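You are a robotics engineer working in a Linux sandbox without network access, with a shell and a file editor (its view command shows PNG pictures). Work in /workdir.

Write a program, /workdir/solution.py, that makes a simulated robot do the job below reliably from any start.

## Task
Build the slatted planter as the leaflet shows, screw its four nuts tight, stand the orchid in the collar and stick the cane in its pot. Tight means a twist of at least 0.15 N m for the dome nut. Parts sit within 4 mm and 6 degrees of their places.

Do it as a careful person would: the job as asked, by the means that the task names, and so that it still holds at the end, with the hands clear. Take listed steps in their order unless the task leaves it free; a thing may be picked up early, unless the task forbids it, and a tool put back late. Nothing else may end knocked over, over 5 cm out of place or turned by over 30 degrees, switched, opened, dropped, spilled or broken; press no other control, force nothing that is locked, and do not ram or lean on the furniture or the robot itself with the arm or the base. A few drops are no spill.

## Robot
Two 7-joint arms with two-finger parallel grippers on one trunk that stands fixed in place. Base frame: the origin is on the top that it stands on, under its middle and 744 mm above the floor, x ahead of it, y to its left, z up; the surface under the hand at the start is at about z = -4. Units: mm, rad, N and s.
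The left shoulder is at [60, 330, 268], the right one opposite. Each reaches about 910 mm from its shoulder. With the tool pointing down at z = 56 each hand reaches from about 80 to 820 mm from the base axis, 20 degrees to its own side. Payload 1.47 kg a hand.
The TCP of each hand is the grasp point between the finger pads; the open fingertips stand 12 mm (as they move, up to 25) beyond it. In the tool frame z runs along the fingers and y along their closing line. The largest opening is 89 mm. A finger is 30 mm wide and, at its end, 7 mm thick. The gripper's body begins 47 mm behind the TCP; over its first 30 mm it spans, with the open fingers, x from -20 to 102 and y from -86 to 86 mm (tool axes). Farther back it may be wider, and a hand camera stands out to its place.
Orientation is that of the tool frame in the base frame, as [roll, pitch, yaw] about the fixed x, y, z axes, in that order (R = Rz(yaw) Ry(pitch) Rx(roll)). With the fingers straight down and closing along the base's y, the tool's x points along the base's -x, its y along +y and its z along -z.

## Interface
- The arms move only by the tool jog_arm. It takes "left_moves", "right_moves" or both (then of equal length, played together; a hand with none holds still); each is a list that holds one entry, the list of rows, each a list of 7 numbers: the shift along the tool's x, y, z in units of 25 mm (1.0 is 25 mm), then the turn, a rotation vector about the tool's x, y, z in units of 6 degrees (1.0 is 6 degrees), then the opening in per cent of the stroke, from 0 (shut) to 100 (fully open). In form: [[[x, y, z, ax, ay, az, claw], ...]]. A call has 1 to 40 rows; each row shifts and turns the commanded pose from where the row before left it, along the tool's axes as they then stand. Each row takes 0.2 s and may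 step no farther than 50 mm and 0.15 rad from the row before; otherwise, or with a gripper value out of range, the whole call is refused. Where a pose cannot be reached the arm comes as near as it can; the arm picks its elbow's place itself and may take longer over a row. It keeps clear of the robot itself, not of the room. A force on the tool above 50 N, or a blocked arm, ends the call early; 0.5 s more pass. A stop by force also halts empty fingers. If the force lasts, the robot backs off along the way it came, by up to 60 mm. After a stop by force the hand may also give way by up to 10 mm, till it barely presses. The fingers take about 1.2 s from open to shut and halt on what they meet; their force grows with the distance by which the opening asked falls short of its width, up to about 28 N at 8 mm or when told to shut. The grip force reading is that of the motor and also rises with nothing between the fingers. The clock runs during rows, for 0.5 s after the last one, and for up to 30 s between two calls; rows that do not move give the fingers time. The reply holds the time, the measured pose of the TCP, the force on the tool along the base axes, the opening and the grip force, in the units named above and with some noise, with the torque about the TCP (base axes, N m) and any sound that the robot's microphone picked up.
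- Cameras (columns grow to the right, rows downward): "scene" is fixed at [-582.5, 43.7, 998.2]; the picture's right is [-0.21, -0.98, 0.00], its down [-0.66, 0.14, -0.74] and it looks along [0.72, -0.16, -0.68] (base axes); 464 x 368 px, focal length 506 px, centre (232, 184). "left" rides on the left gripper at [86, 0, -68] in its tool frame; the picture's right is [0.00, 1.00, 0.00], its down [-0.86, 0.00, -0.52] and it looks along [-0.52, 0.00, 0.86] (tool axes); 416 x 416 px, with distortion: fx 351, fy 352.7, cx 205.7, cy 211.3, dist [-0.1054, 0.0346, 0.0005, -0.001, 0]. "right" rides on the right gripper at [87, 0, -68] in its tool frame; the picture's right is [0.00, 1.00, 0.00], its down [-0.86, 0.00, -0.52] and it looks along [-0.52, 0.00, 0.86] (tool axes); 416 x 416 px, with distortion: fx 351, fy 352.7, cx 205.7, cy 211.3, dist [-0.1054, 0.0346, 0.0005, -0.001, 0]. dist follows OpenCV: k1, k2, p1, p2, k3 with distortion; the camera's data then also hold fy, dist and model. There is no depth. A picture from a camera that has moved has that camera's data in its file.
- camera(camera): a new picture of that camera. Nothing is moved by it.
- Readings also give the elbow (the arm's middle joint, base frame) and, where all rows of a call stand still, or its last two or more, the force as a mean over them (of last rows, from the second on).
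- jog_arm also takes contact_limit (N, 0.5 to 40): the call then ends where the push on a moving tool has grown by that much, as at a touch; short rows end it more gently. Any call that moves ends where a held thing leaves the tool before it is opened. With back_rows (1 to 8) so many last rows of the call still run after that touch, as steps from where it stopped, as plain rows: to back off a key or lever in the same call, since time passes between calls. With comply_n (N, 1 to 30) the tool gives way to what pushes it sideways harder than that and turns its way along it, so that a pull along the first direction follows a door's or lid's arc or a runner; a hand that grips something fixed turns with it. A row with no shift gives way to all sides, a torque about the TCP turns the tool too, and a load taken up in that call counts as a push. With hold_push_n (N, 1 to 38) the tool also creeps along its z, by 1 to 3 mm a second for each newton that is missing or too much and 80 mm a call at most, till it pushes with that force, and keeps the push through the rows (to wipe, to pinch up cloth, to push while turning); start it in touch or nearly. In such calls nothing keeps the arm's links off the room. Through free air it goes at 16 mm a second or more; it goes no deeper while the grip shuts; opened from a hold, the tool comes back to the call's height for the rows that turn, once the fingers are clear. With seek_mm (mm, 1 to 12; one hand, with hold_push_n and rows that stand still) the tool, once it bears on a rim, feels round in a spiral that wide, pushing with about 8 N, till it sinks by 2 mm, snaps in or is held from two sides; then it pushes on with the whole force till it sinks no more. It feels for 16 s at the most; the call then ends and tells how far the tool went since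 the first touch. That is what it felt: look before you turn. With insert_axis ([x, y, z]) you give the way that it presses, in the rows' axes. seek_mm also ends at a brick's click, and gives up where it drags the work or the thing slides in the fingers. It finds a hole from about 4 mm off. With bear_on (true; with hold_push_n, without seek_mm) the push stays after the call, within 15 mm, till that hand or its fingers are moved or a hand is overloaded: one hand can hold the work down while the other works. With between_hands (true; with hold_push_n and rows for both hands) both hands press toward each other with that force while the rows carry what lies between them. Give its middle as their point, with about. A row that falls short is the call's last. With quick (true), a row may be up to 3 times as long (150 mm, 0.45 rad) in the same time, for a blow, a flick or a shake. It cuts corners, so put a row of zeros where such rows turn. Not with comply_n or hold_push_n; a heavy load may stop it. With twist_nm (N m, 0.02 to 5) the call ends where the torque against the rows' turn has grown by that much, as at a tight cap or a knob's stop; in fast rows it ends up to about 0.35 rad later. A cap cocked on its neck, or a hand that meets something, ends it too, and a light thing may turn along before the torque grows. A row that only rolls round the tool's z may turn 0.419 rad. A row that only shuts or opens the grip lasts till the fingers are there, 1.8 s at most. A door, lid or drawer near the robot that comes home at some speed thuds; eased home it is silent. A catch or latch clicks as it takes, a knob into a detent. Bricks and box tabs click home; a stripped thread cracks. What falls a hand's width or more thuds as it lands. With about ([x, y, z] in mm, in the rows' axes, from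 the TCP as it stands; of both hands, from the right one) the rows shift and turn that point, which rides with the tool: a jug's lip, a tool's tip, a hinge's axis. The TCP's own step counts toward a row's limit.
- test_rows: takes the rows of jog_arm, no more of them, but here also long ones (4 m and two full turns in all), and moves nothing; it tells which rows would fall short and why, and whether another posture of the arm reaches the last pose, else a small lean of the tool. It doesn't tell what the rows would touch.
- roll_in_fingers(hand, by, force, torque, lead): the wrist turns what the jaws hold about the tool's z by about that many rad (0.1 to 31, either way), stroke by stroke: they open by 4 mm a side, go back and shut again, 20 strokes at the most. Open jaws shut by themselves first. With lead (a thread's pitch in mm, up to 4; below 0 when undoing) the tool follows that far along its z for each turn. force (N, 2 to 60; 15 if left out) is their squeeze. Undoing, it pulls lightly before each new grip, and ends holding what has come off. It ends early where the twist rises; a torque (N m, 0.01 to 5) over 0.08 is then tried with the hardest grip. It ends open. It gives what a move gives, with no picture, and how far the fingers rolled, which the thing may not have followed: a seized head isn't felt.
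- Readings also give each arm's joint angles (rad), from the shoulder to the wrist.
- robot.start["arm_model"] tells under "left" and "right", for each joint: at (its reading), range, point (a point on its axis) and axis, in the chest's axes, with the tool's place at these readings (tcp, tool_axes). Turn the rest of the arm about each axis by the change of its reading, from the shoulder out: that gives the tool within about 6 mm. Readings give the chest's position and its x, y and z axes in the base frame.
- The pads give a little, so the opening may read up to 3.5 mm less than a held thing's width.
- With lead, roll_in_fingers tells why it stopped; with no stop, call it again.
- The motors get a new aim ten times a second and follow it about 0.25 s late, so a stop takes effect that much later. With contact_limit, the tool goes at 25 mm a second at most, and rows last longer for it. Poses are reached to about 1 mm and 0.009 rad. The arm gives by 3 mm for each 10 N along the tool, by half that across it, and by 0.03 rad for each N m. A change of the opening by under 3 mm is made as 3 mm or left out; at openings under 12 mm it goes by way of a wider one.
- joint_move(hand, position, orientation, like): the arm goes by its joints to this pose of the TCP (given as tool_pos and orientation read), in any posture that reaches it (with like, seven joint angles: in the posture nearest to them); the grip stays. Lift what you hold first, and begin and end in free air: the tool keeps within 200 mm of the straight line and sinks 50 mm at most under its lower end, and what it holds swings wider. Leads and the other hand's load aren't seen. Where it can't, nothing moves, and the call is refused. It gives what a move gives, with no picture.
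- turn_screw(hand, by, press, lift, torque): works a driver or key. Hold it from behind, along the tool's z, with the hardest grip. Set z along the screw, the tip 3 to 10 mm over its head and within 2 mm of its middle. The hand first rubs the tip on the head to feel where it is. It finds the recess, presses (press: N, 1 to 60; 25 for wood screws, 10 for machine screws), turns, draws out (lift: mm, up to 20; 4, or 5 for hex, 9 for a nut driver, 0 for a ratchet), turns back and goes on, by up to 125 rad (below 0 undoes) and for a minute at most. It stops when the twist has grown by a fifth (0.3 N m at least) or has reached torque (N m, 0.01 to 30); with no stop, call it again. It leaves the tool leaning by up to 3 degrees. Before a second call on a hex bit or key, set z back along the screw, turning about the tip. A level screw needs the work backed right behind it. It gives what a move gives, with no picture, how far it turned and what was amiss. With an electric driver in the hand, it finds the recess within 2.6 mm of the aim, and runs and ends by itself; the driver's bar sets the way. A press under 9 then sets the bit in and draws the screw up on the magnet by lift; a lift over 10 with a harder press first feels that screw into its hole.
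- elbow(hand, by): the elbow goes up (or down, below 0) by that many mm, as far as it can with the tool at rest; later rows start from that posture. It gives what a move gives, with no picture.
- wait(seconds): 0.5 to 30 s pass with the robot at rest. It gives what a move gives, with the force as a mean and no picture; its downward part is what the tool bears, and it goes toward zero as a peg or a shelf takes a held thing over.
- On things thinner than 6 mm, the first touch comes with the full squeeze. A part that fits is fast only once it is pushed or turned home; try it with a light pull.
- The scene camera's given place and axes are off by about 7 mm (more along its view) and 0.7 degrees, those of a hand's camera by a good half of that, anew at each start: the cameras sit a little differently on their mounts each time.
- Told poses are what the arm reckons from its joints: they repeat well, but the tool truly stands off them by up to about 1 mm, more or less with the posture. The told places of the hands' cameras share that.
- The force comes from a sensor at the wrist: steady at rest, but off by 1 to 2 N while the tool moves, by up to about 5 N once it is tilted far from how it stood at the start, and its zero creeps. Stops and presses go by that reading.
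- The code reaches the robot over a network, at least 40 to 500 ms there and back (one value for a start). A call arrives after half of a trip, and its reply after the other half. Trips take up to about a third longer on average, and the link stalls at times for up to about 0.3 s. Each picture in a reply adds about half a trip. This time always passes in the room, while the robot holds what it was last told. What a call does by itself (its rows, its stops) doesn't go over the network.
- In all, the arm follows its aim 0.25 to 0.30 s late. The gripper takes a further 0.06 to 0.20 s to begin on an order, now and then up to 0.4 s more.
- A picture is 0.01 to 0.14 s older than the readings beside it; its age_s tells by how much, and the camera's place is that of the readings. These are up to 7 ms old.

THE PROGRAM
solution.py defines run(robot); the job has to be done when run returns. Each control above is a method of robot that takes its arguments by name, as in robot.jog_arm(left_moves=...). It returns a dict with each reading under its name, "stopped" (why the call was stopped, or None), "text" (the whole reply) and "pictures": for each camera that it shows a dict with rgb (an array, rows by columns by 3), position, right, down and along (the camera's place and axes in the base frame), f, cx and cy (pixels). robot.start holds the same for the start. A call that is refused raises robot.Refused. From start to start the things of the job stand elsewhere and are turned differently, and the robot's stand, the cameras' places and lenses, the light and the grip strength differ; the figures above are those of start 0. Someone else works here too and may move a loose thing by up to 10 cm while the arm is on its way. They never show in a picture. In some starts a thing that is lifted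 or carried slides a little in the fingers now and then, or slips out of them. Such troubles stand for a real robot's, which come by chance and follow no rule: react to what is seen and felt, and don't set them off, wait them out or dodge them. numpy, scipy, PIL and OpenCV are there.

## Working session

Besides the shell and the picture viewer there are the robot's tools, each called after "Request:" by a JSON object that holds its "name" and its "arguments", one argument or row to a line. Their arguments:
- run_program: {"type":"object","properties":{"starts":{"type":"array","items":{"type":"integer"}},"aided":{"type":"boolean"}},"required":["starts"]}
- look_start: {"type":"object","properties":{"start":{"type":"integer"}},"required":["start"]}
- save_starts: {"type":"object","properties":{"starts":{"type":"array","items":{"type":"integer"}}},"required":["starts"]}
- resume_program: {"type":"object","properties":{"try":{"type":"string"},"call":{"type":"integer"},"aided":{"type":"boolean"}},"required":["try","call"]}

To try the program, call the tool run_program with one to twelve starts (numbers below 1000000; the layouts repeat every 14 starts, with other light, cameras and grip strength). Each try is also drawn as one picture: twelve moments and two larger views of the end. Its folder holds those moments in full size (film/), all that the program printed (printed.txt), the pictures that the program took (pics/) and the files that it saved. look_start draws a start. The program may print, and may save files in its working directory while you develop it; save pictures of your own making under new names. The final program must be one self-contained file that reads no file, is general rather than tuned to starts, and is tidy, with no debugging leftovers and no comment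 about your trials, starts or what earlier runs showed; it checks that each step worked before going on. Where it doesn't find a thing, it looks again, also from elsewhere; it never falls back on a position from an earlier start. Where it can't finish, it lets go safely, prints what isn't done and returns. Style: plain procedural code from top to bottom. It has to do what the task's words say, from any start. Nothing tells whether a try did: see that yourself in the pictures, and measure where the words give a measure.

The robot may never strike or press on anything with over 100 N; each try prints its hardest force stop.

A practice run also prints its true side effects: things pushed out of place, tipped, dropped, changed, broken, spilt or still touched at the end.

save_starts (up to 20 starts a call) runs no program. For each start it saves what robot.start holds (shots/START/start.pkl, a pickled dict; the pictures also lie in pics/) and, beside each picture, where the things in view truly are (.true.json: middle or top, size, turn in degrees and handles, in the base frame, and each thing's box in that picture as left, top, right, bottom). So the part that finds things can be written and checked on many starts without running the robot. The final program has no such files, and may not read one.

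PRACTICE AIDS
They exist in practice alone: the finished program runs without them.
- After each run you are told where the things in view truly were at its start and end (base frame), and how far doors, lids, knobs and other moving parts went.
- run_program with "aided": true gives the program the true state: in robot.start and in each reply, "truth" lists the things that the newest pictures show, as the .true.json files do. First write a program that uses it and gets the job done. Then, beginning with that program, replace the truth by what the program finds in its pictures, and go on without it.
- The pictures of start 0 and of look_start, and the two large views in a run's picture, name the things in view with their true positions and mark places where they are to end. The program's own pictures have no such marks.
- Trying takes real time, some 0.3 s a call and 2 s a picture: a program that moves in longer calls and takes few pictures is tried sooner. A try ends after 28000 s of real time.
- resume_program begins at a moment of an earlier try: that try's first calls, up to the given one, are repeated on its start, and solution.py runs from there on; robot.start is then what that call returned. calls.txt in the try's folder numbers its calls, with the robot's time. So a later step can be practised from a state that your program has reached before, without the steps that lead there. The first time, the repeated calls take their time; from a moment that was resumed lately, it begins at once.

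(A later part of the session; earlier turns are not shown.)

```bash
cd /workdir && cat src/p2*.py src/p3*.py
```

```text
# ---------------------------------------------------------------- pictures

def make_view(picture, hand, mount, robot_balls):
    """A picture prepared for measuring. The mount corrects the told place of the camera."""
    smooth = cv2.GaussianBlur(picture["rgb"].astype(np.float32), (0, 0), 0.7) + 4
    red, green, blue = np.moveaxis(np.log(smooth), -1, 0)
    r, g, b = np.moveaxis(smooth, -1, 0) / np.sqrt(4 * cv2.GaussianBlur(smooth.mean(2), (0, 0), 12))
    axes = Rotation.from_matrix(np.column_stack([picture["right"], picture["down"], picture["along"]]))
    view = SimpleNamespace(hand=hand, lens=picture, mount=mount, told=make_pose(picture["position"], axes.as_matrix()),
                           colour=np.dstack([green, red - green, green - blue]),
                           contrast=np.dstack([(r + g + b) / 3, 2 * (r - g), g - b]),
                           free=np.ones(green.shape, np.uint8))
    balls = moved(inv(camera_pose(view)), robot_balls)
    balls = balls[(balls[:, Z] > balls[:, 3] + 5) & (norm(balls[:, :2], axis=1) < balls[:, Z] + balls[:, 3])]
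    angles = np.arange(0, 2 * np.pi, 0.5)
    circle = np.column_stack([np.cos(angles), np.sin(angles), 0 * angles])
    for ball in balls:
        blank(view.free, to_pixels(view, ball[:3] + circle * (1.15 * ball[3] + 1.5)))
    return view


def camera_pose(view):
    return view.told @ step_pose(view.mount)


def to_pixels(view, points):
    """Where points, given in the camera's frame, show in the picture."""
    lens = view.lens
    k1, k2, p1, p2, _ = lens["dist"]
    depth = np.maximum(points[..., Z], 1)
    x, y = points[..., X] / depth, points[..., Y] / depth
    r2 = np.minimum(x * x + y * y, 2)
    gain = 1 + k1 * r2 + k2 * r2 * r2
    u = x * gain + 2 * p1 * x * y * (r2 < 2) + p2 * (r2 + 2 * x * x) * (r2 < 2)
    v = y * gain + 2 * p2 * x * y * (r2 < 2) + p1 * (r2 + 2 * y * y) * (r2 < 2)
    return np.stack([u * lens["f"] + lens["cx"], v * lens["fy"] + lens["cy"]], -1)


def project(view, points):
    return to_pixels(view, apply(inv(camera_pose(view)), points))


def sample(image, pixels, how=cv2.INTER_LINEAR):
    """The image's values at a two-dimensional array of pixels; zero outside the image."""
    return cv2.remap(image, np.clip(pixels, -9, 9999).astype(np.float32), None, how)


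def blank(mask, pixels):
    cv2.fillConvexPoly(mask, cv2.convexHull(np.round(np.clip(pixels, -1e4, 1e4)).astype(np.int32)), 0)


def unhidden(view, things):
    """The mask of the pixels that show neither the robot nor one of these things."""
    mask = view.free.copy()
    for thing in members(things):
        for points in apply(inv(camera_pose(view)) @ thing["pose"], corners(SOLIDS[thing["kind"]])):
            if points[:, Z].min() > 10:
                blank(mask, to_pixels(view, points))
    return mask


# ---------------------------------------------------------------- finding things by colour and shape

def likeness(stuff, colour):
    """How much an image looks like a stuff, from 0 to 1. Its colours are differences from the table's."""
    light, red, yellow = np.moveaxis(colour, -1, 0)
    table = ramp(abs(red), 0.1, 0.05) * ramp(abs(yellow), 0.18, 0.11) * ramp(light, -1.1, -0.8)
    wood = ramp(red + 0.4 * yellow, 0.12, 0.24)
    pale = wood * ramp(light - red, -0.85, -0.55)
    if stuff == "print":
        return ramp(cv2.blur(abs(light - cv2.blur(light, (7, 7))), (21, 21)), 0.012, 0.035) * (1 - table)
    if stuff == "edge":
        blurred = cv2.GaussianBlur(colour * np.float32((0.5, 1, 1)), (0, 0), 1.5)
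        return ramp(norm(cv2.morphologyEx(blurred, cv2.MORPH_GRADIENT, np.ones((5, 5))), axis=2), 0.03, 0.15)
    return {"table": table, "wood": wood, "pale": pale, "dark": wood - pale,
            "paper": (1 - table) * (1 - wood) * ramp(light, -0.9, -0.4),
            "brass": ramp(yellow + 0.3 * red, 0.12, 0.26) * ramp(yellow - 0.6 * red, -0.05, 0.05) * ramp(red, 0, 0.08),
            "leaf": ramp(red + 0.2 * light, -0.04, -0.16)}[stuff]


def tint(job, view):
    """A view's colours as differences from the table's, whatever the exposure."""
    colour = view.colour - job.table_colour[view.hand]
    table = (likeness("table", colour) > 0.5) & (view.free > 0)
    return colour - np.float32((np.median(colour[table, 0]) if table.mean() > 0.05 else 0, 0, 0))


def level_map(job, views, masks, stuff, grid, height):
    """How well a stuff at this height over a grid of table points would agree with the views."""
    points = np.dstack([grid, np.broadcast_to(job.table + height, grid.shape[:2])])
    total, weights = np.full(grid.shape[:2], 0.003), np.full(grid.shape[:2], 0.01)
    for view, mask in zip(views, masks):
        local = apply(inv(camera_pose(view)), points).astype(np.float32)
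        layers = np.dstack([likeness(stuff, tint(job, view)) * mask, mask])
        seen = sample(layers.astype(np.float32), to_pixels(view, local))
        weight = 500**2 / (local**2).sum(-1)
        total += weight * seen[..., 0]
        weights += weight * seen[..., 1]
    return (total / weights).astype(np.float32)


def make_grid(centre, reach, cell):
    steps = np.arange(-int(reach / cell), int(reach / cell) + 1) * cell
    return np.dstack(np.meshgrid(centre[X] + steps, centre[Y] + steps, indexing="ij"))


def cue(stuff, weight, height, half_x, half_y, corner=0, middles=((0, 0),), border=None):
    """A stuff that should show in level patches of a thing, or in a border at some distance around them."""
    patch = np.array([block(*middle, -999, 999, half_x, half_y, corner) for middle in middles], float)
    return SimpleNamespace(stuff=stuff, weight=weight, height=height, patch=patch, border=border or (-999, 0))


# For each kind: the headings to try, in degrees, and the cues.
LOOKS = {
    "leaflet": (range(0, 360, 3), [
        cue("table", 0.6, 0, 10, 210, middles=[(-14, 0)]), cue("paper", 0.6, 8, 8, 210, middles=[(10, 0)]),
        cue("table", 0.4, 0, 20, 10, middles=[(10, -224), (10, 224)]),
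        *(cue("print", 0.25, z, 6, 190, middles=[(z / 2, 0)]) for z in (45, 115, 185))]),
    "frame": (range(0, 180, 3), [
        cue("wood", 0.3, 7, 9, 74, middles=[(-56, 0), (56, 0)]), cue("table", 0.6, 15, 74, 70, border=(9, 20)),
        cue("pale", 0.9, DECK_TOP, 74, 9, middles=[(0, y) for y in range(-56, 57, 28)])]),
    "holder": (range(0, 90, 6), [
        cue("wood", 0.5, 2, 30, 30), cue("pale", 0.5, 33, 22, 22), cue("table", 0.7, 0, 30, 30, border=(5, 13))]),
    "orchid": ([0], [
        cue("dark", 0.3, 5, 22, 22, 22), cue("dark", 0.3, 50, 24, 24, 24), cue("dark", 0.3, 92, 27, 27, 27),
        cue("table", 0.4, 0, 27, 27, 27, border=(20, 60))]),
    "slat": (range(0, 180, 3), [
        cue("wood", 0.5, 2, 74, 9), cue("wood", 0.5, 13, 74, 9), cue("table", 0.8, 0, 74, 9, border=(6, 13))]),
    "nut": ([0], [
        cue("brass", 0.5, 3, 11, 11, 11), cue("brass", 0.5, 10, 11, 11, 11),
        cue("table", 0.8, 0, 11, 11, 11, border=(6, 13))]),
}


def sightings(job, views, kind, centre, reach, cell, known):
    """Places around a centre where the views show an upright thing of a kind, the likeliest first."""
    headings, cues = LOOKS[kind]
    extent = max(norm(corners(c.patch)[..., :2], axis=-1).max() + c.border[1] for c in cues) + cell
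    grid, kernel = make_grid(centre, reach + extent, cell), make_grid((0, 0), extent, cell)
    masks = [unhidden(view, known) for view in views]
    maps = [level_map(job, views, masks, c.stuff, grid, c.height) for c in cues]
    best, turned = np.zeros((2,) + grid.shape[:2])
    for degrees in headings:
        score = 1.0
        for c, agreement in zip(cues, maps):
            distance = distance_to(c.patch, kernel @ spin(Z, degrees)[:2, :3])
            share = ramp(np.minimum(distance - c.border[0], c.border[1] - distance), -cell / 2, cell / 2)
            score -= c.weight * (1 - cv2.filter2D(agreement, -1, share / share.sum()))
        turned[score > best] = degrees
        best = np.maximum(best, score)
    peaks = (best > 0.35) & (best >= cv2.dilate(best, np.ones((5, 5)))) & (norm(grid - centre[:2], axis=2) < reach)
    found = []
    for i, j in sorted(np.argwhere(peaks), key=lambda peak: -best[tuple(peak)]):
        pose = shift(*grid[i, j], job.table) @ spin(Z, turned[i, j])
        if gap(moved(pose, np.array([[0, 0, 12, 6.0]])), found + known) > 0:
            found.append({"kind": kind, "pose": pose, "score": best[i, j]})
    return found


def find_wall(job, views, leaflet):
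    """The wall rises from the strongest straight edge behind the leaflet."""
    grid = make_grid((0, 0), 900, 4)
    places = apply(leaflet["pose"], np.dstack([grid, 0 * grid[..., 0]]))[..., :2]
    edges = level_map(job, views, [unhidden(view, [leaflet]) for view in views], "edge", places, 0)
    line = np.linspace((0, -750, 0), (0, 750, 0), 300)[None]
    lines = [spin(Z, degrees) @ shift(depth) for degrees in np.arange(-25, 25.1, 0.5) for depth in range(170, 420, 4)]
    foot = max(lines, key=lambda pose: sample(edges, (apply(pose, line)[..., 1::-1] + 900) / 4).mean())
    return {"kind": "wall", "pose": leaflet["pose"] @ foot}


def turn_orchid(job, views, orchid, known):
    """Sets the orchid's heading to the one at which its flowers and leaves agree best with the views."""
    masks = [unhidden(view, known) for view in views]
    poses = [orchid["pose"] @ spin(Z, degrees) for degrees in range(0, 360, 2)]
    flowers = [(x + dx, 0, z + dz) for x, z in FLOWERS for dx in (-7, 0, 7) for dz in (-7, 0, 7)]
    leaves = [(x, y * half, z) for x, _, z, _, half, _, _ in LEAVES if half > 5 for y in (-0.8, 0, 0.8)]
    score = 0
    for stuff, points in (("paper", flowers), ("leaf", leaves)):
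        points = np.array([apply(pose, points) for pose in poses])
        score += level_map(job, views, masks, stuff, points[..., :2], points[..., Z] - job.table).mean(1)
    orchid["pose"] = poses[np.argmax(sum(np.roll(score, step) for step in (-1, 0, 1)))]


# ---------------------------------------------------------------- measuring things by their edges

# Round parts (x, y, lower z and radius, upper z and radius) and the rims of holes (x, y, z, radius).
DRUMS = {
    "frame": [(x, y, DECK_TOP, 2.8, ROD_TIP, 2.8) for x, y in RODS] + [(0, 0, DECK_TOP, 27.5, COLLAR_TOP, 27.5)],
    "nut": [(0, 0, 0, 11.2, 10, 11.2)],
    "orchid": [(0, 0, 0, 22, 78, 25), (0, 0, 82, 27.5, 98, 27.5)],
    "cane": [(0, 0, 0, 3.1, 115, 3.1), (0, 0, 116, 6.8, 130, 6.8)],
}
DOME_MIDDLE, DOME_RADII = np.array([0, 0, 10.0]), np.array([10.5, 10.5, 8.0])
RIMS = {
    "slat": [(x, 0, SLAT_HEIGHT, 3.75) for x in (-ROD_OFFSET, ROD_OFFSET)],
    "orchid": [(0, 0, 98, 24.2), (0, 0, SOIL_TOP, 4.5)],
}


def outline(kind, eye):
    """Short pieces (start, end) of the edges that a thing shows to an eye, in the thing's frame."""
    def pieces(points):
        return np.stack([points[:-1], points[1:]], 1)

    def line(start, end):
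        return pieces(np.linspace(start, end, int(norm(end - start) / 6) + 3))

    def circle(x, y, z, radius, angles):
        return (x, y, z) + radius * np.column_stack([np.cos(angles), np.sin(angles), 0 * angles])

    edges = [pieces(circle(*rim, np.linspace(0, 2 * np.pi, 25))) for rim in RIMS.get(kind, [])]
    for solid, k in product(SOLIDS[kind] if kind != "orchid" else [], (X, Y, Z)):
        middle, half = solid[:3], solid[3:6]
        for signs in product((-1, 1), repeat=2):
            side = np.insert(signs, k, 0)
            if not solid[6] and np.sum(side * (eye - middle) > half) == 1:
                along = np.eye(3)[k] * (half - 1)
                edges.append(line(middle + side * half - along, middle + side * half + along))
    for x, y, low, low_radius, high, high_radius in DRUMS.get(kind, []):
        radius_at_eye = low_radius + (high_radius - low_radius) * (eye[Z] - low) / (high - low)
        facing = np.arctan2(eye[Y] - y, eye[X] - x)
        seen = np.arccos(min(1, radius_at_eye / np.hypot(eye[X] - x, eye[Y] - y)))
        for z, radius, end_seen in ((low, low_radius, eye[Z] < low), (high, high_radius, eye[Z] > high)):
            angles = np.linspace(seen, 2 * np.pi * end_seen - seen, int(5 * np.sqrt(radius)))
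            edges += [pieces(circle(x, y, z, radius, facing + angles))] if end_seen or seen > 0.3 else []
        sides = facing + np.array([-seen, seen] if seen > 0.3 else [])
        edges += map(line, circle(x, y, low, low_radius, sides), circle(x, y, high, high_radius, sides))
    if kind == "nut":
        toward = (eye - DOME_MIDDLE) / DOME_RADII
        axes = spin(Z, heading(toward))[:3, :3] @ turn(Y, np.arccos(toward[Z] / norm(toward)))
        rim = circle(0, 0, 1 / norm(toward), 1, np.linspace(0, 2 * np.pi, 60)) @ axes.T
        edges.append(pieces(DOME_MIDDLE + DOME_RADII * rim[rim[:, Z] > 0.1]))
    return np.vstack([np.empty((0, 2, 3)), *edges])


def visible_outline(view, thing, others):
    """The pieces of the outline of a thing and its parts that neither these nor the other things hide."""
    eye = camera_pose(view)[:3, 3]
    edges = np.vstack([apply(part["pose"], outline(part["kind"], apply(inv(part["pose"]), eye)))
                       for part in members([thing])])
    points = edges.mean(1)[:, None]
    rays = points + (eye - points) / norm(eye - points, axis=2, keepdims=True) * np.arange(1, 12, 0.3)[:, None] ** 2
    balls = np.dstack([rays, 0 * rays[..., 0]])
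    return apply(inv(thing["pose"]), edges[(gap(balls, [thing], 0.0) > -0.4) & (gap(balls, others, 1.1) > 1)])


def edge_pixels(view, local_edges):
    """Middles and normals in the picture of edge pieces that are given in the camera's frame."""
    ends = to_pixels(view, local_edges)
    along = ends[..., 1, :] - ends[..., 0, :]
    return ends.mean(-2), along[..., ::-1] * (1, -1) / (norm(along, axis=-1, keepdims=True) + 1e-9)


def match_edges(view, thing, others, span):
    """For each piece of a thing's outline, the strongest edge in the picture within some pixels of it."""
    edges = visible_outline(view, thing, others)
    pixels, normals = edge_pixels(view, apply(inv(camera_pose(view)) @ thing["pose"], edges))
    offsets = np.arange(-span - 1, span + 1.01, 0.25)
    across = pixels[:, None] + offsets[:, None] * normals[:, None]
    profile = sum(sample(view.contrast, across + aside * normals[:, None, ::-1] * (1, -1), cv2.INTER_CUBIC)
                  for aside in (-1.2, 0, 1.2)) / 3
    slope = norm(profile[:, 4:] - profile[:, :-4], axis=2)
    before, here, after, offsets = slope[:, :-2], slope[:, 1:-1], slope[:, 2:], offsets[3:-3]
    strength = here * (here >= np.maximum(before, after)) * np.exp(-((offsets / span) ** 2))
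    exact = offsets + np.clip((before - after) / (before - 2 * here + after - 1e-9), -1, 1) / 8
    offset = np.take_along_axis(exact, strength.argmax(1)[:, None], 1)
    keep = sample(view.free, across, cv2.INTER_NEAREST).all(1)
    return SimpleNamespace(view=view, points=edges.mean(1)[keep], pixels=(pixels + offset * normals)[keep],
                           normals=normals[keep], weights=ramp(strength.max(1), 0.05, 0.4)[keep])


def misfit(match, pose, mount_step=np.zeros(6)):
    camera = match.view.told @ step_pose(match.view.mount + mount_step)
    return ((to_pixels(match.view, apply(inv(camera) @ pose, match.points)) - match.pixels) * match.normals).sum(1)


def adjust(matches, pose, spread, tolerance, step=np.zeros(12)):
    """The steps of a thing's pose and of the camera's mount, twelve numbers, that best explain matched edges."""
    def errors(trial):
        return np.concatenate([m.weights * misfit(m, pose @ step_pose(trial[:6]), trial[6:]) for m in matches])

    for _ in range(4):
        error = errors(step)
        slopes = np.column_stack([(errors(step + nudge * 1e-3) - error) * 1e3 for nudge in np.diag(spread)])
        weighted = slopes.T / (1 + (error / tolerance) ** 2)
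        step = step - spread * np.linalg.solve(weighted @ slopes + np.eye(12), weighted @ error + step / spread)
    return step


def fit(view, thing, spread, others=()):
    """The pose at which a thing's outline lies on the picture's edges, and the share of it that then does.

    The spread tells how far the thing may be from its pose: along its axes in mm and about them in degrees.
    """
    spread = np.r_[spread[:3], np.radians(spread[3:]), np.zeros(6)] + 1e-6
    edges = visible_outline(view, thing, others)
    if len(edges) < 12:
        return thing["pose"], 0.0
    steps = np.random.default_rng(0).normal(size=(3000, 12)) * spread * np.linspace(0, 1.4, 3000)[:, None] ** 0.5
    axes = Rotation.from_rotvec(steps[:, 3:6]).as_matrix()
    trials = np.einsum("nij,ekj->neki", axes, edges[::len(edges) // 150 + 1]) + steps[:, None, None, :3]
    pixels, normals = edge_pixels(view, apply(inv(camera_pose(view)) @ thing["pose"], trials))
    down, right = np.gradient(cv2.GaussianBlur(view.contrast, (0, 0), 2), axis=(0, 1))
    slope = norm(sample(right, pixels) * normals[..., :1] + sample(down, pixels) * normals[..., 1:], axis=2)
    step = steps[np.argmax((sample(view.free, pixels) * slope / (slope + 0.25)).sum(1))]
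    for span in (6, 4, 2.5, 2):
        match = match_edges(view, dict(thing, pose=thing["pose"] @ step_pose(step[:6])), others, span)
        step = adjust([match], thing["pose"], spread, span / 4, step)
    pose = thing["pose"] @ step_pose(step[:6])
    return pose, np.sum(match.weights * (abs(misfit(match, pose)) < 1.2)) / max(len(match.weights), len(edges) / 3)
```

```bash
cd /workdir && cat src/p4*.py src/p5*.py
```

```text
# ---------------------------------------------------------------- moving

def tool_pose(job, hand):
    axes = Rotation.from_euler("xyz", job.reading[hand + "_orientation"]).as_matrix()
    return make_pose(job.reading[hand + "_tool_pos"], axes)


def joints(job, hand):
    return np.array(job.reading[hand + "_joint angles"])


def opening(job, hand):
    return job.reading[hand + "_width"]


def look(job, hand):
    picture = job.robot.camera(camera=hand)["pictures"][hand]
    balls = np.vstack([arm_balls(each, joints(job, each), hand_balls(opening(job, each))) for each in HANDS])
    return make_view(picture, hand, job.mount[hand], balls)


def jog(job, hand, step, count, **options):
    """Shifts and turns the tool by a step, in so many rows. Returns why it stopped short, if it did."""
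    goal = job.aim[hand] @ step_pose(step)
    rows = [[*step[:3] / count / 25 @ step_pose(step * row / count)[:3, :3], *np.degrees(step[3:]) / count / 6,
             job.claw[hand]] for row in range(count)]
    for first in range(0, count, 40):
        job.reading = job.robot.jog_arm(**{hand + "_moves": [np.array(rows[first:first + 40]).tolist()]}, **options)
        if job.reading["stopped"]:
            break
    arrived = not job.reading["stopped"] and norm(step_between(tool_pose(job, hand), goal)[:3]) < 5
    job.aim[hand] = goal if arrived else tool_pose(job, hand)
    return None if arrived else job.reading["stopped"] or "the arm fell short"


def glide(job, hand, goal, pace=25.0, **options):
    """Moves the tool straight to a pose, by so many mm a row. Returns why it stopped short, if it did."""
    step = step_between(job.aim[hand], goal)
    return jog(job, hand, step, int(max(norm(step[:3]) / pace, norm(step[3:]) / 0.1)) + 1, **options)


def must_glide(job, hand, goal, pace=25.0, **options):
    stopped = glide(job, hand, goal, pace, **options)
    if stopped:
        raise RuntimeError(stopped)


def set_fingers(job, hand, width):
    """Drives the fingers toward an opening and returns the one that they come to."""
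    claw = 100 * min(width / STROKE, 1)
    if claw != job.claw[hand]:
        job.claw[hand] = claw
        job.reading = job.robot.jog_arm(**{hand + "_moves": [[[0, 0, 0, 0, 0, 0, claw]] * 2]})
    return opening(job, hand)


def obstacles(job, without=None):
    fixed = [{"kind": "table", "pose": shift(z=job.table)}, {"kind": "trunk", "pose": shift()}]
    return [thing for thing in fixed + job.things if thing is not without]


def arm_thing(hand, posture, tool_balls):
    return {"kind": "arm", "balls": arm_balls(hand, posture, tool_balls)}


def other_arm(job, hand):
    return arm_thing(OTHER[hand], joints(job, OTHER[hand]), carried_balls(job, OTHER[hand]))


def arm_gap(hand, many_joints, tool_balls, things):
    """For each posture, the least room between the arm and the things or its own shoulder."""
    balls = arm_balls(hand, many_joints, tool_balls)
    foot, shoulder, _, forearm = np.cumsum([len(link) for link in LINK_BALLS[:4]])
    own = [gap(arm[forearm:], [{"kind": "arm", "balls": arm[:shoulder]}]) for arm in balls]
    return np.minimum(gap(balls[:, foot:], things), own)


def best_posture(hand, pose, things, near=None):
    """The cost and the joint angles of the easiest posture for a pose that leaves the arm's links room."""
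    options = postures(hand, pose)
    if near is not None:
        options = options[abs(options - near).max(1) < 0.9]
    cramped = ramp(np.minimum(options - JOINT_LOW, JOINT_HIGH - options), 0.35, 0.0)
    cost = options**2 @ (0.03, 0, 0.4, 0, 0.15, 0, 0.02) + 2 * (cramped**2).sum(1)
    if near is not None:
        cost += ((options - near) ** 2).sum(1)
    easiest = np.argsort(cost)[:40]
    if not len(easiest):
        return np.inf, None
    room = arm_gap(hand, options[easiest], np.empty((0, 4)), things)
    cost = np.where(room > 8, cost[easiest] + 3 * ramp(room, 50, 0) ** 2, np.inf)
    return cost.min(), options[easiest[cost.argmin()]]


def carried_balls(job, hand):
    balls = hand_balls(opening(job, hand))
    if job.hold and job.hold.hand == hand:
        balls = np.vstack([balls, moved(inv(job.hold.grasp), LOAD_BALLS[job.hold.thing["kind"]])])
    return balls


def posture_pose(hand, posture):
    return make_pose(*link_frames(hand, posture)[-1])


def waypoints(hand, pose, like):
    """Postures like a given one, with the tool backed off from a pose, raised, drawn into easy reach or swung aside."""
    outward = pose[:2, 3] - SHOULDER[hand][:2]
    poses = [pose @ shift(z=-back) for back in (50, 110, 180)]
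    poses += [shift(*share * outward * (430 / norm(outward) - 1), height - pose[Z, 3]) @ pose
              for height in (200, 280, 360, 440) for share in (0, 0.5, 1) if height > min(pose[Z, 3], 400)]
    for options in filter(len, (postures(hand, each) for each in poses)):
        nearest = options[norm(options - like, axis=1).argmin()]
        yield from (nearest + swing * np.eye(7)[0] for swing in (0, -0.6, 0.6) if abs(nearest[0] + swing) < 3)


def plan_route(hand, start, goal, balls, things, upward=None):
    """Postures that lead an arm clear of things to a goal posture, if any do. A direction of the tool may have to stay upward."""
    ends = np.array([start, goal])
    room_at_ends = arm_gap(hand, ends, balls, things) - 2

    def clear(first, second):
        path = np.linspace(first, second, int(abs(second - first) @ LEVERS / 20) + 2)
        if upward is not None and (link_frames(hand, path)[-1][1] @ upward)[:, Z].min() < 0.9:
            return False
        needed = np.minimum(20, (room_at_ends + abs(path[:, None] - ends) @ LEVERS / 25).min(1))
        return all(np.all(arm_gap(hand, path[::skip], balls, things) > needed[::skip]) for skip in (6, 1))

    if clear(start, goal):
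        return [goal]
    first, middle, last = (posture_pose(hand, posture) for posture in (start, ends.mean(0), goal))
    halfway = first @ step_pose(step_between(first, last) / 2)
    seeds = [(first, start), (last, goal)] + [(make_pose(middle[:3, 3], (spin(Z, degrees) @ halfway)[:3, :3]),
                                               ends.mean(0)) for degrees in (0, 180)]
    stops = np.vstack([ends, *(stop for pose, like in seeds for stop in waypoints(hand, pose, like))])
    lengths = norm((stops[:, None] - stops) * LEVERS, axis=2) + 80
    cramped = 2 + np.flatnonzero(arm_gap(hand, stops, balls, things)[2:] < min(20, room_at_ends.min()))
    lengths[cramped], passable = np.inf, set()
    for _ in range(400):
        distances, before = dijkstra(lengths, indices=0, return_predecessors=True)
        if distances[1] == np.inf:
            break
        route = [1]
        while route[0]:
            route.insert(0, before[route[0]])
        for leg in zip(route, route[1:]):
            if leg not in passable and not clear(*stops[list(leg)]):
                lengths[leg] = np.inf
                break
            passable.add(leg)
        else:
            return list(stops[route[1:]])
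    return []


def legs(hand, start, goal):
    """Splits a move of the joints till the tool keeps near a straight line in each piece."""
    places = link_frames(hand, np.linspace(start, goal, 9))[-1][0]
    bulge = norm(places - np.linspace(places[0], places[-1], 9), axis=1).max()
    if bulge < 150 and places[:, Z].min() > places[[0, -1], Z].min() - 35:
        return [goal]
    return legs(hand, start, (start + goal) / 2) + legs(hand, (start + goal) / 2, goal)


def travel(job, hand, goal):
    """Takes the arm to a posture. A carried plant stays upright."""
    with_plant = job.hold and job.hold.hand == hand and job.hold.thing["kind"] == "orchid"
    route = plan_route(hand, joints(job, hand), goal, carried_balls(job, hand), [*obstacles(job), other_arm(job, hand)],
                       job.hold.grasp[Z, :3] if with_plant else None)
    if not route:
        raise RuntimeError(f"the {hand} arm has no clear way")
    for stop in route:
        for posture in legs(hand, joints(job, hand), stop):
            pose = posture_pose(hand, posture)
            angles = Rotation.from_matrix(pose[:3, :3]).as_euler("xyz")
            job.reading = job.robot.joint_move(hand=hand, position=pose[:3, 3].tolist(), orientation=angles.tolist(),
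                                               like=posture.tolist())
            job.aim[hand] = tool_pose(job, hand) if job.reading["stopped"] else pose
            job.parked.discard(hand)
            if job.reading["stopped"]:
                raise RuntimeError(job.reading["stopped"])


def free_posture(job, hand, pose):
    """The cost and the joint angles of a posture in free air."""
    things = [*obstacles(job), other_arm(job, hand)]
    cost, posture = best_posture(hand, pose, things)
    clear = cost < np.inf and arm_gap(hand, posture[None], carried_balls(job, hand), things)[0] > 15
    return (cost, posture) if clear else (np.inf, None)


def park(job, hand):
    """Swings an arm up and as far out of the other's way as the room lets it."""
    if hand not in job.parked:
        options = []
        for outward, reach in product(range(-15, 76, 15), (330, 420)):
            pose = shift(*SHOULDER[hand][:2], 430) @ spin(Z, -MIRROR[hand] * outward) @ shift(reach) @ spin(X, 180)
            cost, posture = free_posture(job, hand, pose)
            options.append((cost - outward / 100, posture))
        cost, posture = min(options, key=lambda option: option[0])
        if cost < np.inf:
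            travel(job, hand, posture)
        job.parked.add(hand)


# ---------------------------------------------------------------- looking round

# How many there are of each kind, and the cell size of the maps in which they are sought.
STOCK = {"leaflet": (1, 8), "frame": (1, 4), "holder": (1, 4), "orchid": (1, 4), "slat": (10, 3), "nut": (4, 3)}
STATIONS = [(330, 0), (330, -560), (330, 560), (560, -250), (560, 250), (640, -450), (640, 450), (20, -680), (20, 680)]
ON_TABLE = (2, 2, 1, 0.1, 0.1, 2)


def of_kind(job, kind):
    return [thing for thing in job.things if thing["kind"] == kind]


def missing(job, kind):
    return STOCK[kind][0] - len(of_kind(job, kind)) - sum(built == kind for built, _ in job.built)


def screens(job, without=None):
    """The things that may hide others."""
    return [thing for thing in obstacles(job, without) if thing["kind"] != "table"]


def views_from(job, hand, poses):
    """Takes a picture from each of these tool poses that the arm can get to."""
    for pose in poses:
        cost, posture = free_posture(job, hand, pose)
        if cost < np.inf:
            try:
                travel(job, hand, posture)
            except (RuntimeError, job.robot.Refused):
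                continue
            yield look(job, hand)


def sweep(job, hand, place, height=430):
    """Views all round a place, taken by turning the wrist above it."""
    outward = heading(place[:2] - SHOULDER[hand][:2])
    way = MIRROR[hand] * np.copysign(1, joints(job, hand)[6])
    return list(views_from(job, hand, [shift(*place[:2], height) @ spin(Z, outward + way * degrees) @ DOWN
                                       for degrees in range(30, 360, 60)]))


def viewpoints(job, hand, point, distance, count):
    """Easy tool poses from which the camera faces a point, each as unlike the ones before as can be."""
    stand_off = shift(0.517 * distance - 86, 0, 68 - 0.856 * distance)
    poses = [shift(*point) @ spin(Z, degrees) @ spin(Y, lean) @ DOWN @ stand_off
             for degrees in range(0, 360, 30) for lean in (-12, 12, 36, 60, 75)]
    costs = np.array([free_posture(job, hand, pose)[0] + tilt(pose @ DOWN) / 60 for pose in poses])
    novelty = np.full(len(poses), 2.0)
    for _ in range(min(count, np.sum(costs < np.inf))):
        best = np.argmax(novelty - 0.5 * costs)
        costs[best] = np.inf
        novelty = np.minimum(novelty, [norm(step_between(pose, poses[best])[3:]) for pose in poses])
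        yield poses[best]


def is_pale(job, views, slat):
    top = apply(slat["pose"], np.linspace((-45, 0, 0), (45, 0, 0), 19)[None])[..., :2]
    masks = [view.free for view in views]
    pale, dark = (level_map(job, views, masks, stuff, top, SLAT_HEIGHT).mean() for stuff in ("pale", "dark"))
    return bool(pale > dark)


def sharpen(views, thing, spread):
    """Corrects a thing's pose by its edges in all views that show it well."""
    fits = [fit(view, thing, spread) for view in views]
    steps = [step_between(thing["pose"], pose) for pose, share in fits if share > 0.7]
    if steps:
        thing["pose"] = thing["pose"] @ step_pose(np.median(steps, 0) * (1, 1, 0, 0, 0, 1))


def add_sighted(job, views, kinds):
    """Adds to the known things those of these kinds that are missing and that the views show."""
    for kind in kinds:
        if missing(job, kind) > 0:
            found = sightings(job, views, kind, np.array([250, 0]), 950, STOCK[kind][1], screens(job))
            found = [thing for thing in found if all(apart(thing["pose"], empty) > 15 for empty in job.empty)]
            for thing in found[:missing(job, kind)]:
                if kind == "leaflet":
                    thing["parts"] = [("sheet", spin(Y, 30))]
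                    sharpen(views, thing, (6, 10, 2, 0.1, 0.1, 1.5))
                    job.things.append(find_wall(job, views, thing))
                elif kind == "frame":
                    job.frame, thing["parts"] = thing, job.built
                elif kind == "holder" and not of_kind(job, "cane"):
                    job.things.append({"kind": "cane", "pose": shift(*apply(thing["pose"], (0, 0, 3)))})
                elif kind == "orchid":
                    turn_orchid(job, views, thing, screens(job))
                elif kind == "slat":
                    thing["pale"] = is_pale(job, views, thing)
                job.things.append(thing)


def search(job, kinds, views, first=()):
    """Looks from one station after another till nothing of these kinds is missing."""
    add_sighted(job, views, kinds if views else [])
    for place in [*first, *STATIONS]:
        if not any(missing(job, kind) for kind in kinds):
            return
        hand = min(HANDS, key=lambda each: abs(norm(place - SHOULDER[each][:2]) - 430))
        park(job, OTHER[hand])
        set_fingers(job, hand, STROKE)
        fresh = sweep(job, hand, np.array(place), 380)
        views += fresh
        add_sighted(job, views, kinds if fresh else [])


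def calibrate(job, hand):
    """Finds how the camera truly sits on a hand, and the table's height, from unlike views of the frame."""
    park(job, OTHER[hand])
    frame, matches = job.frame, []
    others = screens(job, frame)
    for view in views_from(job, hand, list(viewpoints(job, hand, apply(frame["pose"], (0, 0, 40)), 300, 7))):
        for seen in sightings(job, [view], "frame", frame["pose"][:2, 3], 130, 3, [])[:1]:
            for spread in ((3, 3, 5, 0.5, 0.5, 1.5), (1, 1, 2, 0.5, 0.5, 0.5)):
                seen["pose"], share = fit(view, seen, spread, others)
            if seen["pose"][:3, X] @ frame["pose"][:3, X] < 0:
                seen["pose"] = seen["pose"] @ spin(Z, 180)
            if share > 0.6:
                matches.append(match_edges(view, seen, others, 2))
                frame["pose"] = seen["pose"]
    if len(matches) < 3:
        raise RuntimeError(f"the {hand} camera did not see the frame well")
    step = np.zeros(12)
    for tolerance in (20, 2, 0.5):
        step = adjust(matches, frame["pose"], np.repeat((10, 0.02, 5, 0.01), 3), tolerance, step)
    pose = frame["pose"] @ step_pose(step[:6])
    if max(np.median(abs(misfit(match, pose, step[6:]))) for match in matches) > 1:
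        raise RuntimeError("the views of the frame do not agree")
    job.mount[hand] += step[6:]
    job.table = pose[Z, 3]
    frame["pose"] = shift(*pose[:3, 3]) @ spin(Z, heading(pose[:3, X]))


def survey(job):
    """Finds the room and the parts, and calibrates both hands' cameras."""
    job.things, views = [], []
    for hand in HANDS:
        set_fingers(job, hand, STROKE)
        glide(job, hand, shift(z=430 - job.aim[hand][Z, 3]) @ job.aim[hand])
    for hand in sorted(HANDS, key=lambda each: abs(job.aim[each][Y, 3])):
        own = sweep(job, hand, np.minimum(job.aim[hand][:2, 3], (470 if views else 400, np.inf)))
        patch = np.dstack([make_grid((300, 0), 150, 6) * (1, 2.2), np.zeros((51, 51))])
        colours = [sample(view.colour, project(view, patch))[sample(view.free, project(view, patch)) > 0] for view in own]
        if not sum(map(len, colours)):
            park(job, hand)
            raise RuntimeError(f"the {hand} camera did not see the table")
        job.table_colour[hand] = np.median(np.vstack(colours), 0)
        views += own
        job.things = []
        add_sighted(job, views, ["leaflet"])
    add_sighted(job, views, ["frame", "holder", "orchid"])
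    search(job, ["frame"], views)
    if missing(job, "frame"):
        raise RuntimeError("the frame was not found")
    for hand in sorted(HANDS, key=lambda each: -norm(job.frame["pose"][:3, 3] - SHOULDER[each])):
        calibrate(job, hand)
    job.things = [job.frame]
    search(job, STOCK, views)


def locate(job, view, thing):
    """Measures a thing on the table anew, also if it has been moved. Tells whether the view shows it."""
    if thing["kind"] == "cane":
        return any(locate_cane(job, view, thing, holder) for holder in of_kind(job, "holder"))
    others = [other for other in screens(job, thing) if other["kind"] != "cane"]
    for reach in (0, 25, 130):
        seen = sightings(job, [view], thing["kind"], thing["pose"][:2, 3], reach, 2.5, others) if reach else [thing]
        for guess in (dict(thing, pose=each["pose"]) for each in seen[:3]):
            if thing["kind"] in ("nut", "orchid"):
                guess["pose"][:3, :3] = thing["pose"][:3, :3]
            elif guess["pose"][:3, X] @ thing["pose"][:3, X] < 0:
                guess["pose"] = guess["pose"] @ spin(Z, 180)
            pose, share = fit(view, guess, ON_TABLE, others)
            if share > 0.62:
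                round_one = thing["kind"] in ("nut", "orchid")
                thing["pose"] = shift(*pose[:3, 3]) @ spin(Z, heading((guess["pose"] if round_one else pose)[:3, X]))
                if thing["kind"] == "orchid":
                    turn_orchid(job, [view], thing, others)
                return True
    return False


def locate_cane(job, view, cane, holder):
    """Measures the holder, and then how the cane leans in it."""
    if not locate(job, view, holder):
        return False
    upright = {"kind": "cane", "pose": shift(*apply(holder["pose"], (0, 0, 3)))}
    cane["pose"], share = fit(view, upright, (0.7, 0.7, 0.5, 2.5, 2.5, 0), screens(job, cane))
    return share > 0.55


def relocate(job, hand, thing):
    """Measures a thing from where the hand is, else from other sides. Tells whether it was found."""
    if locate(job, look(job, hand), thing):
        return True
    poses = viewpoints(job, hand, apply(thing["pose"], BOUNDS[thing["kind"]][0]), 380, 3)
    return any(locate(job, view, thing) for view in views_from(job, hand, poses))
```

```bash
cd /workdir && cat src/p6*.py
```

```text
# ---------------------------------------------------------------- taking and bringing things

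def pinch(point, degrees, lean, width, spare=7, cost=0.0, fits=True):
    """A way to hold a thing: the middle of the fingertips at a point of it, the tool turned and leaning.

    Some only serve to move the thing on the table, not to fit it.
    """
    grasp = spin(Z, degrees) @ shift(*point) @ spin(Y, lean) @ DOWN @ shift(z=-fingertip(width))
    return SimpleNamespace(grasp=grasp, lean=lean, width=width, open=width + 2 * spare, cost=cost + abs(lean) / 25, fits=fits)


def low_pinch(offset, degrees, lean, width, **options):
    """A pinch whose lowest corner stays just over the table."""
    return pinch((offset, 0, 2.8 + 16 * np.sin(np.radians(abs(lean)))), degrees, lean, width, **options)


PINCHES = {
    "slat": [low_pinch(offset, degrees, lean, 18, cost=abs(offset - 9) / 20, fits=offset < 30)
             for offset in (9, 22, -8, 50) for degrees in (0, 180) for lean in (0, 15, 30, 45, -15)],
    "nut": [low_pinch(offset, degrees, lean, 22, fits=not lean)
            for degrees in range(0, 360, 30) for offset, lean in ((0, 0), (-11, 20), (-10, 40))],
    "orchid": [pinch((x, 0, z), degrees, lean, 55, 6) for x, z, degrees, lean in (
        (5.8, 90, 180, -20), (6.4, 93.6, 180, -40), (-6.4, 93.6, 0, 45), (-3.5, 74, 75, 60), (-3.5, 74, -75, 60))]
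    + [pinch((-4, 0, z), degrees, lean, 47, 8, fits=False) for degrees in range(0, 360, 10) for z, lean in ((40, 65), (57, 85))],
    "cane": [pinch((offset, 0, 116), degrees, lean, 13.6, 8, cost=0.5 * (offset > 0), fits=lean < 40)
             for degrees in range(0, 360, 30) for offset, lean in ((-7, 0), (-7, -20), (7, 0), (7, 30), (0, 60))],
}
BACK_OFF = 85
ASIDE = {hand: arm_thing(hand, SWUNG_OUT, np.empty((0, 4))) for hand in HANDS}


def crowding(balls, things):
    """The cost of coming near things; it is infinite where one would be touched."""
    gaps = np.array([gap(balls, [thing], 30.0) for thing in things])
    return np.inf if gaps.min() < 1 else 1.5 * np.sum(ramp(gaps, 30, 0) ** 3)


def stance(hand, pose, width, rise, things):
    """The cost of working at a tool pose, and the postures for standing back from it and for standing over it."""
    if not any(thing["kind"] == "arm" for thing in things):
        things = [*things, ASIDE[OTHER[hand]]]
    cost, posture = best_posture(hand, pose, things)
    if cost < np.inf:
        fingers = hand_balls(width)
        cost += crowding(np.vstack([moved(pose @ shift(z=-back), fingers) for back in (0, 15, 35, 60, BACK_OFF)]), things)
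        cost += 0 if arm_gap(hand, posture[None], fingers, [])[0] > 12 else np.inf
    if cost == np.inf:
        return np.inf, None, None
    back_cost, back = best_posture(hand, pose @ shift(z=-BACK_OFF), things, posture)
    over_cost, over = best_posture(hand, shift(z=rise) @ pose, things, posture)
    return cost + 0.2 * (back_cost + over_cost), back, over


def lift_for(thing):
    return 55 if thing["kind"] == "cane" else 45


def ways_to_take(job, things):
    """Each hand and pinch with which one of these things can be taken up, the cheapest first."""
    ways = []
    for thing, hand in product(things, HANDS):
        around = obstacles(job, None if thing["kind"] == "orchid" else thing)
        for way in PINCHES[thing["kind"]]:
            cost, back, _ = stance(hand, thing["pose"] @ way.grasp, way.open, lift_for(thing), around)
            if cost < np.inf:
                cost += way.cost + 0.2 * (hand in job.parked) + job.failures.count((id(thing), hand, id(way)))
                ways.append(SimpleNamespace(thing=thing, hand=hand, way=way, grasp=way.grasp, back=back, cost=cost))
    return sorted(ways, key=lambda hold: hold.cost)


def best_place(job, hold, places, rise, judged):
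    """The cost of the easiest of these places for a held thing, that place, and the posture over it.

    The stances that have been judged are kept in a dict, as many pinches of a round thing lead to the same ones.
    """
    around, stances = obstacles(job, hold.thing), []
    for place in places:
        key = hold.hand, *np.round(place @ hold.grasp, 2).ravel()
        if key not in judged:
            judged[key] = stance(hold.hand, place @ hold.grasp, hold.way.open, rise, around)
        stances.append(judged[key])
    best = np.argmin([cost for cost, _, _ in stances])
    return stances[best][0], places[best], stances[best][2]


def best_hold(job, holds, places, rise, toll=lambda hold: 0):
    """The cost and the hold that is best for both taking up and setting down at one of these places."""
    best, judged = (np.inf, None), {}
    for hold in holds:
        cost = hold.cost + toll(hold)
        if cost < best[0]:
            cost += best_place(job, hold, places, rise, judged)[0]
        if cost < best[0]:
            best = cost, hold
    return best


def free_spots(job, thing):
    """Poses on the table where a thing can stand with room around it, those in easy reach of both arms first."""
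    around = screens(job, thing)
    spots = [shift(x, y, job.table) @ spin(Z, degrees) for x in range(200, 601, 40) for y in range(-400, 401, 40)
             for degrees in range(0, {"slat": 180, "orchid": 360}.get(thing["kind"], 1), 45)]
    room = gap(np.array([moved(spot, LOAD_BALLS[thing["kind"]]) for spot in spots]), around)
    awkward = [norm(spot[:2, 3] - (350, 0)) - 8 * space for spot, space in zip(spots, room)]
    return [spots[index] for index in np.argsort(awkward) if room[index] > 20]


def held_thing(job):
    return dict(job.hold.thing, pose=tool_pose(job, job.hold.hand) @ inv(job.hold.grasp))


def take(job, hold):
    """Looks closely at a thing, takes it and lifts it. Tells False if it lies elsewhere than planned."""
    hand, thing, way = hold.hand, hold.thing, hold.way
    park(job, OTHER[hand])
    set_fingers(job, hand, max(way.open, 60))
    travel(job, hand, hold.back)
    if not relocate(job, hand, thing):
        job.things = [other for other in job.things if other is not thing]
        raise RuntimeError(f"the {thing['kind']} is not where it was seen")
    pose = shift(*thing["pose"][:3, 3]) @ spin(Z, heading(thing["pose"][:3, X])) @ hold.grasp
    pose[:3, 3] += apply(thing["pose"] @ hold.grasp, (0, 0, 18)) - apply(pose, (0, 0, 18))
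    change = step_between(job.aim[hand], pose @ shift(z=-BACK_OFF))
    if norm(change[:3]) > 9 or norm(change[3:]) > 0.15:
        return False
    set_fingers(job, hand, way.open)
    must_glide(job, hand, pose @ shift(z=-BACK_OFF if thing["kind"] == "orchid" else -30))
    must_glide(job, hand, pose, 3, contact_limit=5)
    if abs(set_fingers(job, hand, 0) - way.width) > 3.5:
        raise RuntimeError(f"the fingers did not close on the {thing['kind']}")
    hold.grasp = inv(thing["pose"]) @ tool_pose(job, hand)
    job.hold, job.things = hold, [other for other in job.things if other is not thing]
    must_glide(job, hand, shift(*lift_for(thing) * thing["pose"][:3, Z]) @ job.aim[hand], 8)
    return True


def let_go(job):
    hold, job.hold = job.hold, None
    set_fingers(job, hold.hand, hold.way.open)
    must_glide(job, hold.hand, job.aim[hold.hand] @ shift(z=-BACK_OFF), 15)


def set_down(job, spots):
    """Stands the held thing on the table at the easiest of these spots."""
    hold = job.hold
    cost, spot, over = best_place(job, hold, spots, 45, {})
    if cost == np.inf:
        raise RuntimeError(f"there is no room to set the {hold.thing['kind']} down")
    travel(job, hold.hand, over)
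    must_glide(job, hold.hand, shift(z=12) @ spot @ hold.grasp, 10)
    glide(job, hold.hand, shift(z=-3) @ spot @ hold.grasp, 1.2, contact_limit=3)
    hold.thing["pose"] = spot
    job.things.append(hold.thing)
    let_go(job)


def move_aside(job, thing):
    """Moves a thing to a free spot, if a hand can take it. Tells whether one could."""
    for _ in range(3):
        spots = free_spots(job, thing)[:60:3]
        hold = best_hold(job, ways_to_take(job, [thing]), spots, 45)[1]
        if not hold:
            break
        if take(job, hold):
            set_down(job, spots)
            return True
    return False


def fetch(job, kind, places, rise, pale=None, hand_costs=None):
    """Takes a thing of a kind and brings it over the easiest of some places on the frame, which it returns.

    Where no hand can do both, the thing is first set down somewhere from where one can.
    """
    def toll(hold):
        return (hand_costs or {}).get(hold.hand, 0) if hold.way.fits else np.inf

    for _ in range(8):
        if not any(thing.get("pale") == pale for thing in of_kind(job, kind)):
            search(job, [kind], [])
        wanted = [thing for thing in of_kind(job, kind) if thing.get("pale") == pale]
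        holds = ways_to_take(job, wanted)
        if not holds:
            in_the_way = [other for other in job.things if other["kind"] in ("slat", "nut", "orchid")
                          and gap(moved(other["pose"], LOAD_BALLS[other["kind"]]), wanted) < 50]
            if any(move_aside(job, other) for other in in_the_way):
                continue
            raise RuntimeError(f"no {kind} is within reach")
        targets = [job.frame["pose"] @ place for place in places]
        cost, hold = best_hold(job, holds, targets, rise, toll)
        halt = None
        if cost > 8:
            for spot in free_spots(job, holds[0].thing)[:45:3]:
                first, first_hold = best_hold(job, holds, [spot], 45)
                if first + 3 < cost:
                    onward = ways_to_take(job, [dict(first_hold.thing, pose=spot)])
                    second = best_hold(job, onward, targets, rise, toll)[0]
                    if first + second + 1 < cost:
                        cost, hold, halt = first + second + 1, first_hold, spot
        if not hold:
            raise RuntimeError(f"no hand can bring a {kind} to its place")
        job.failures.append((id(hold.thing), hold.hand, id(hold.way)))
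        taken = take(job, hold)
        if taken and halt is None:
            planned = SimpleNamespace(**{**vars(hold), "grasp": hold.way.grasp})
            cost, target, over = best_place(job, planned, targets, rise, {})
            if cost == np.inf:
                raise RuntimeError(f"the {kind} cannot be brought to its place")
            travel(job, hold.hand, over)
            return inv(job.frame["pose"]) @ target
        if taken:
            set_down(job, [halt])
        job.failures.pop()
    raise RuntimeError(f"the {kind} could not be fetched")
```

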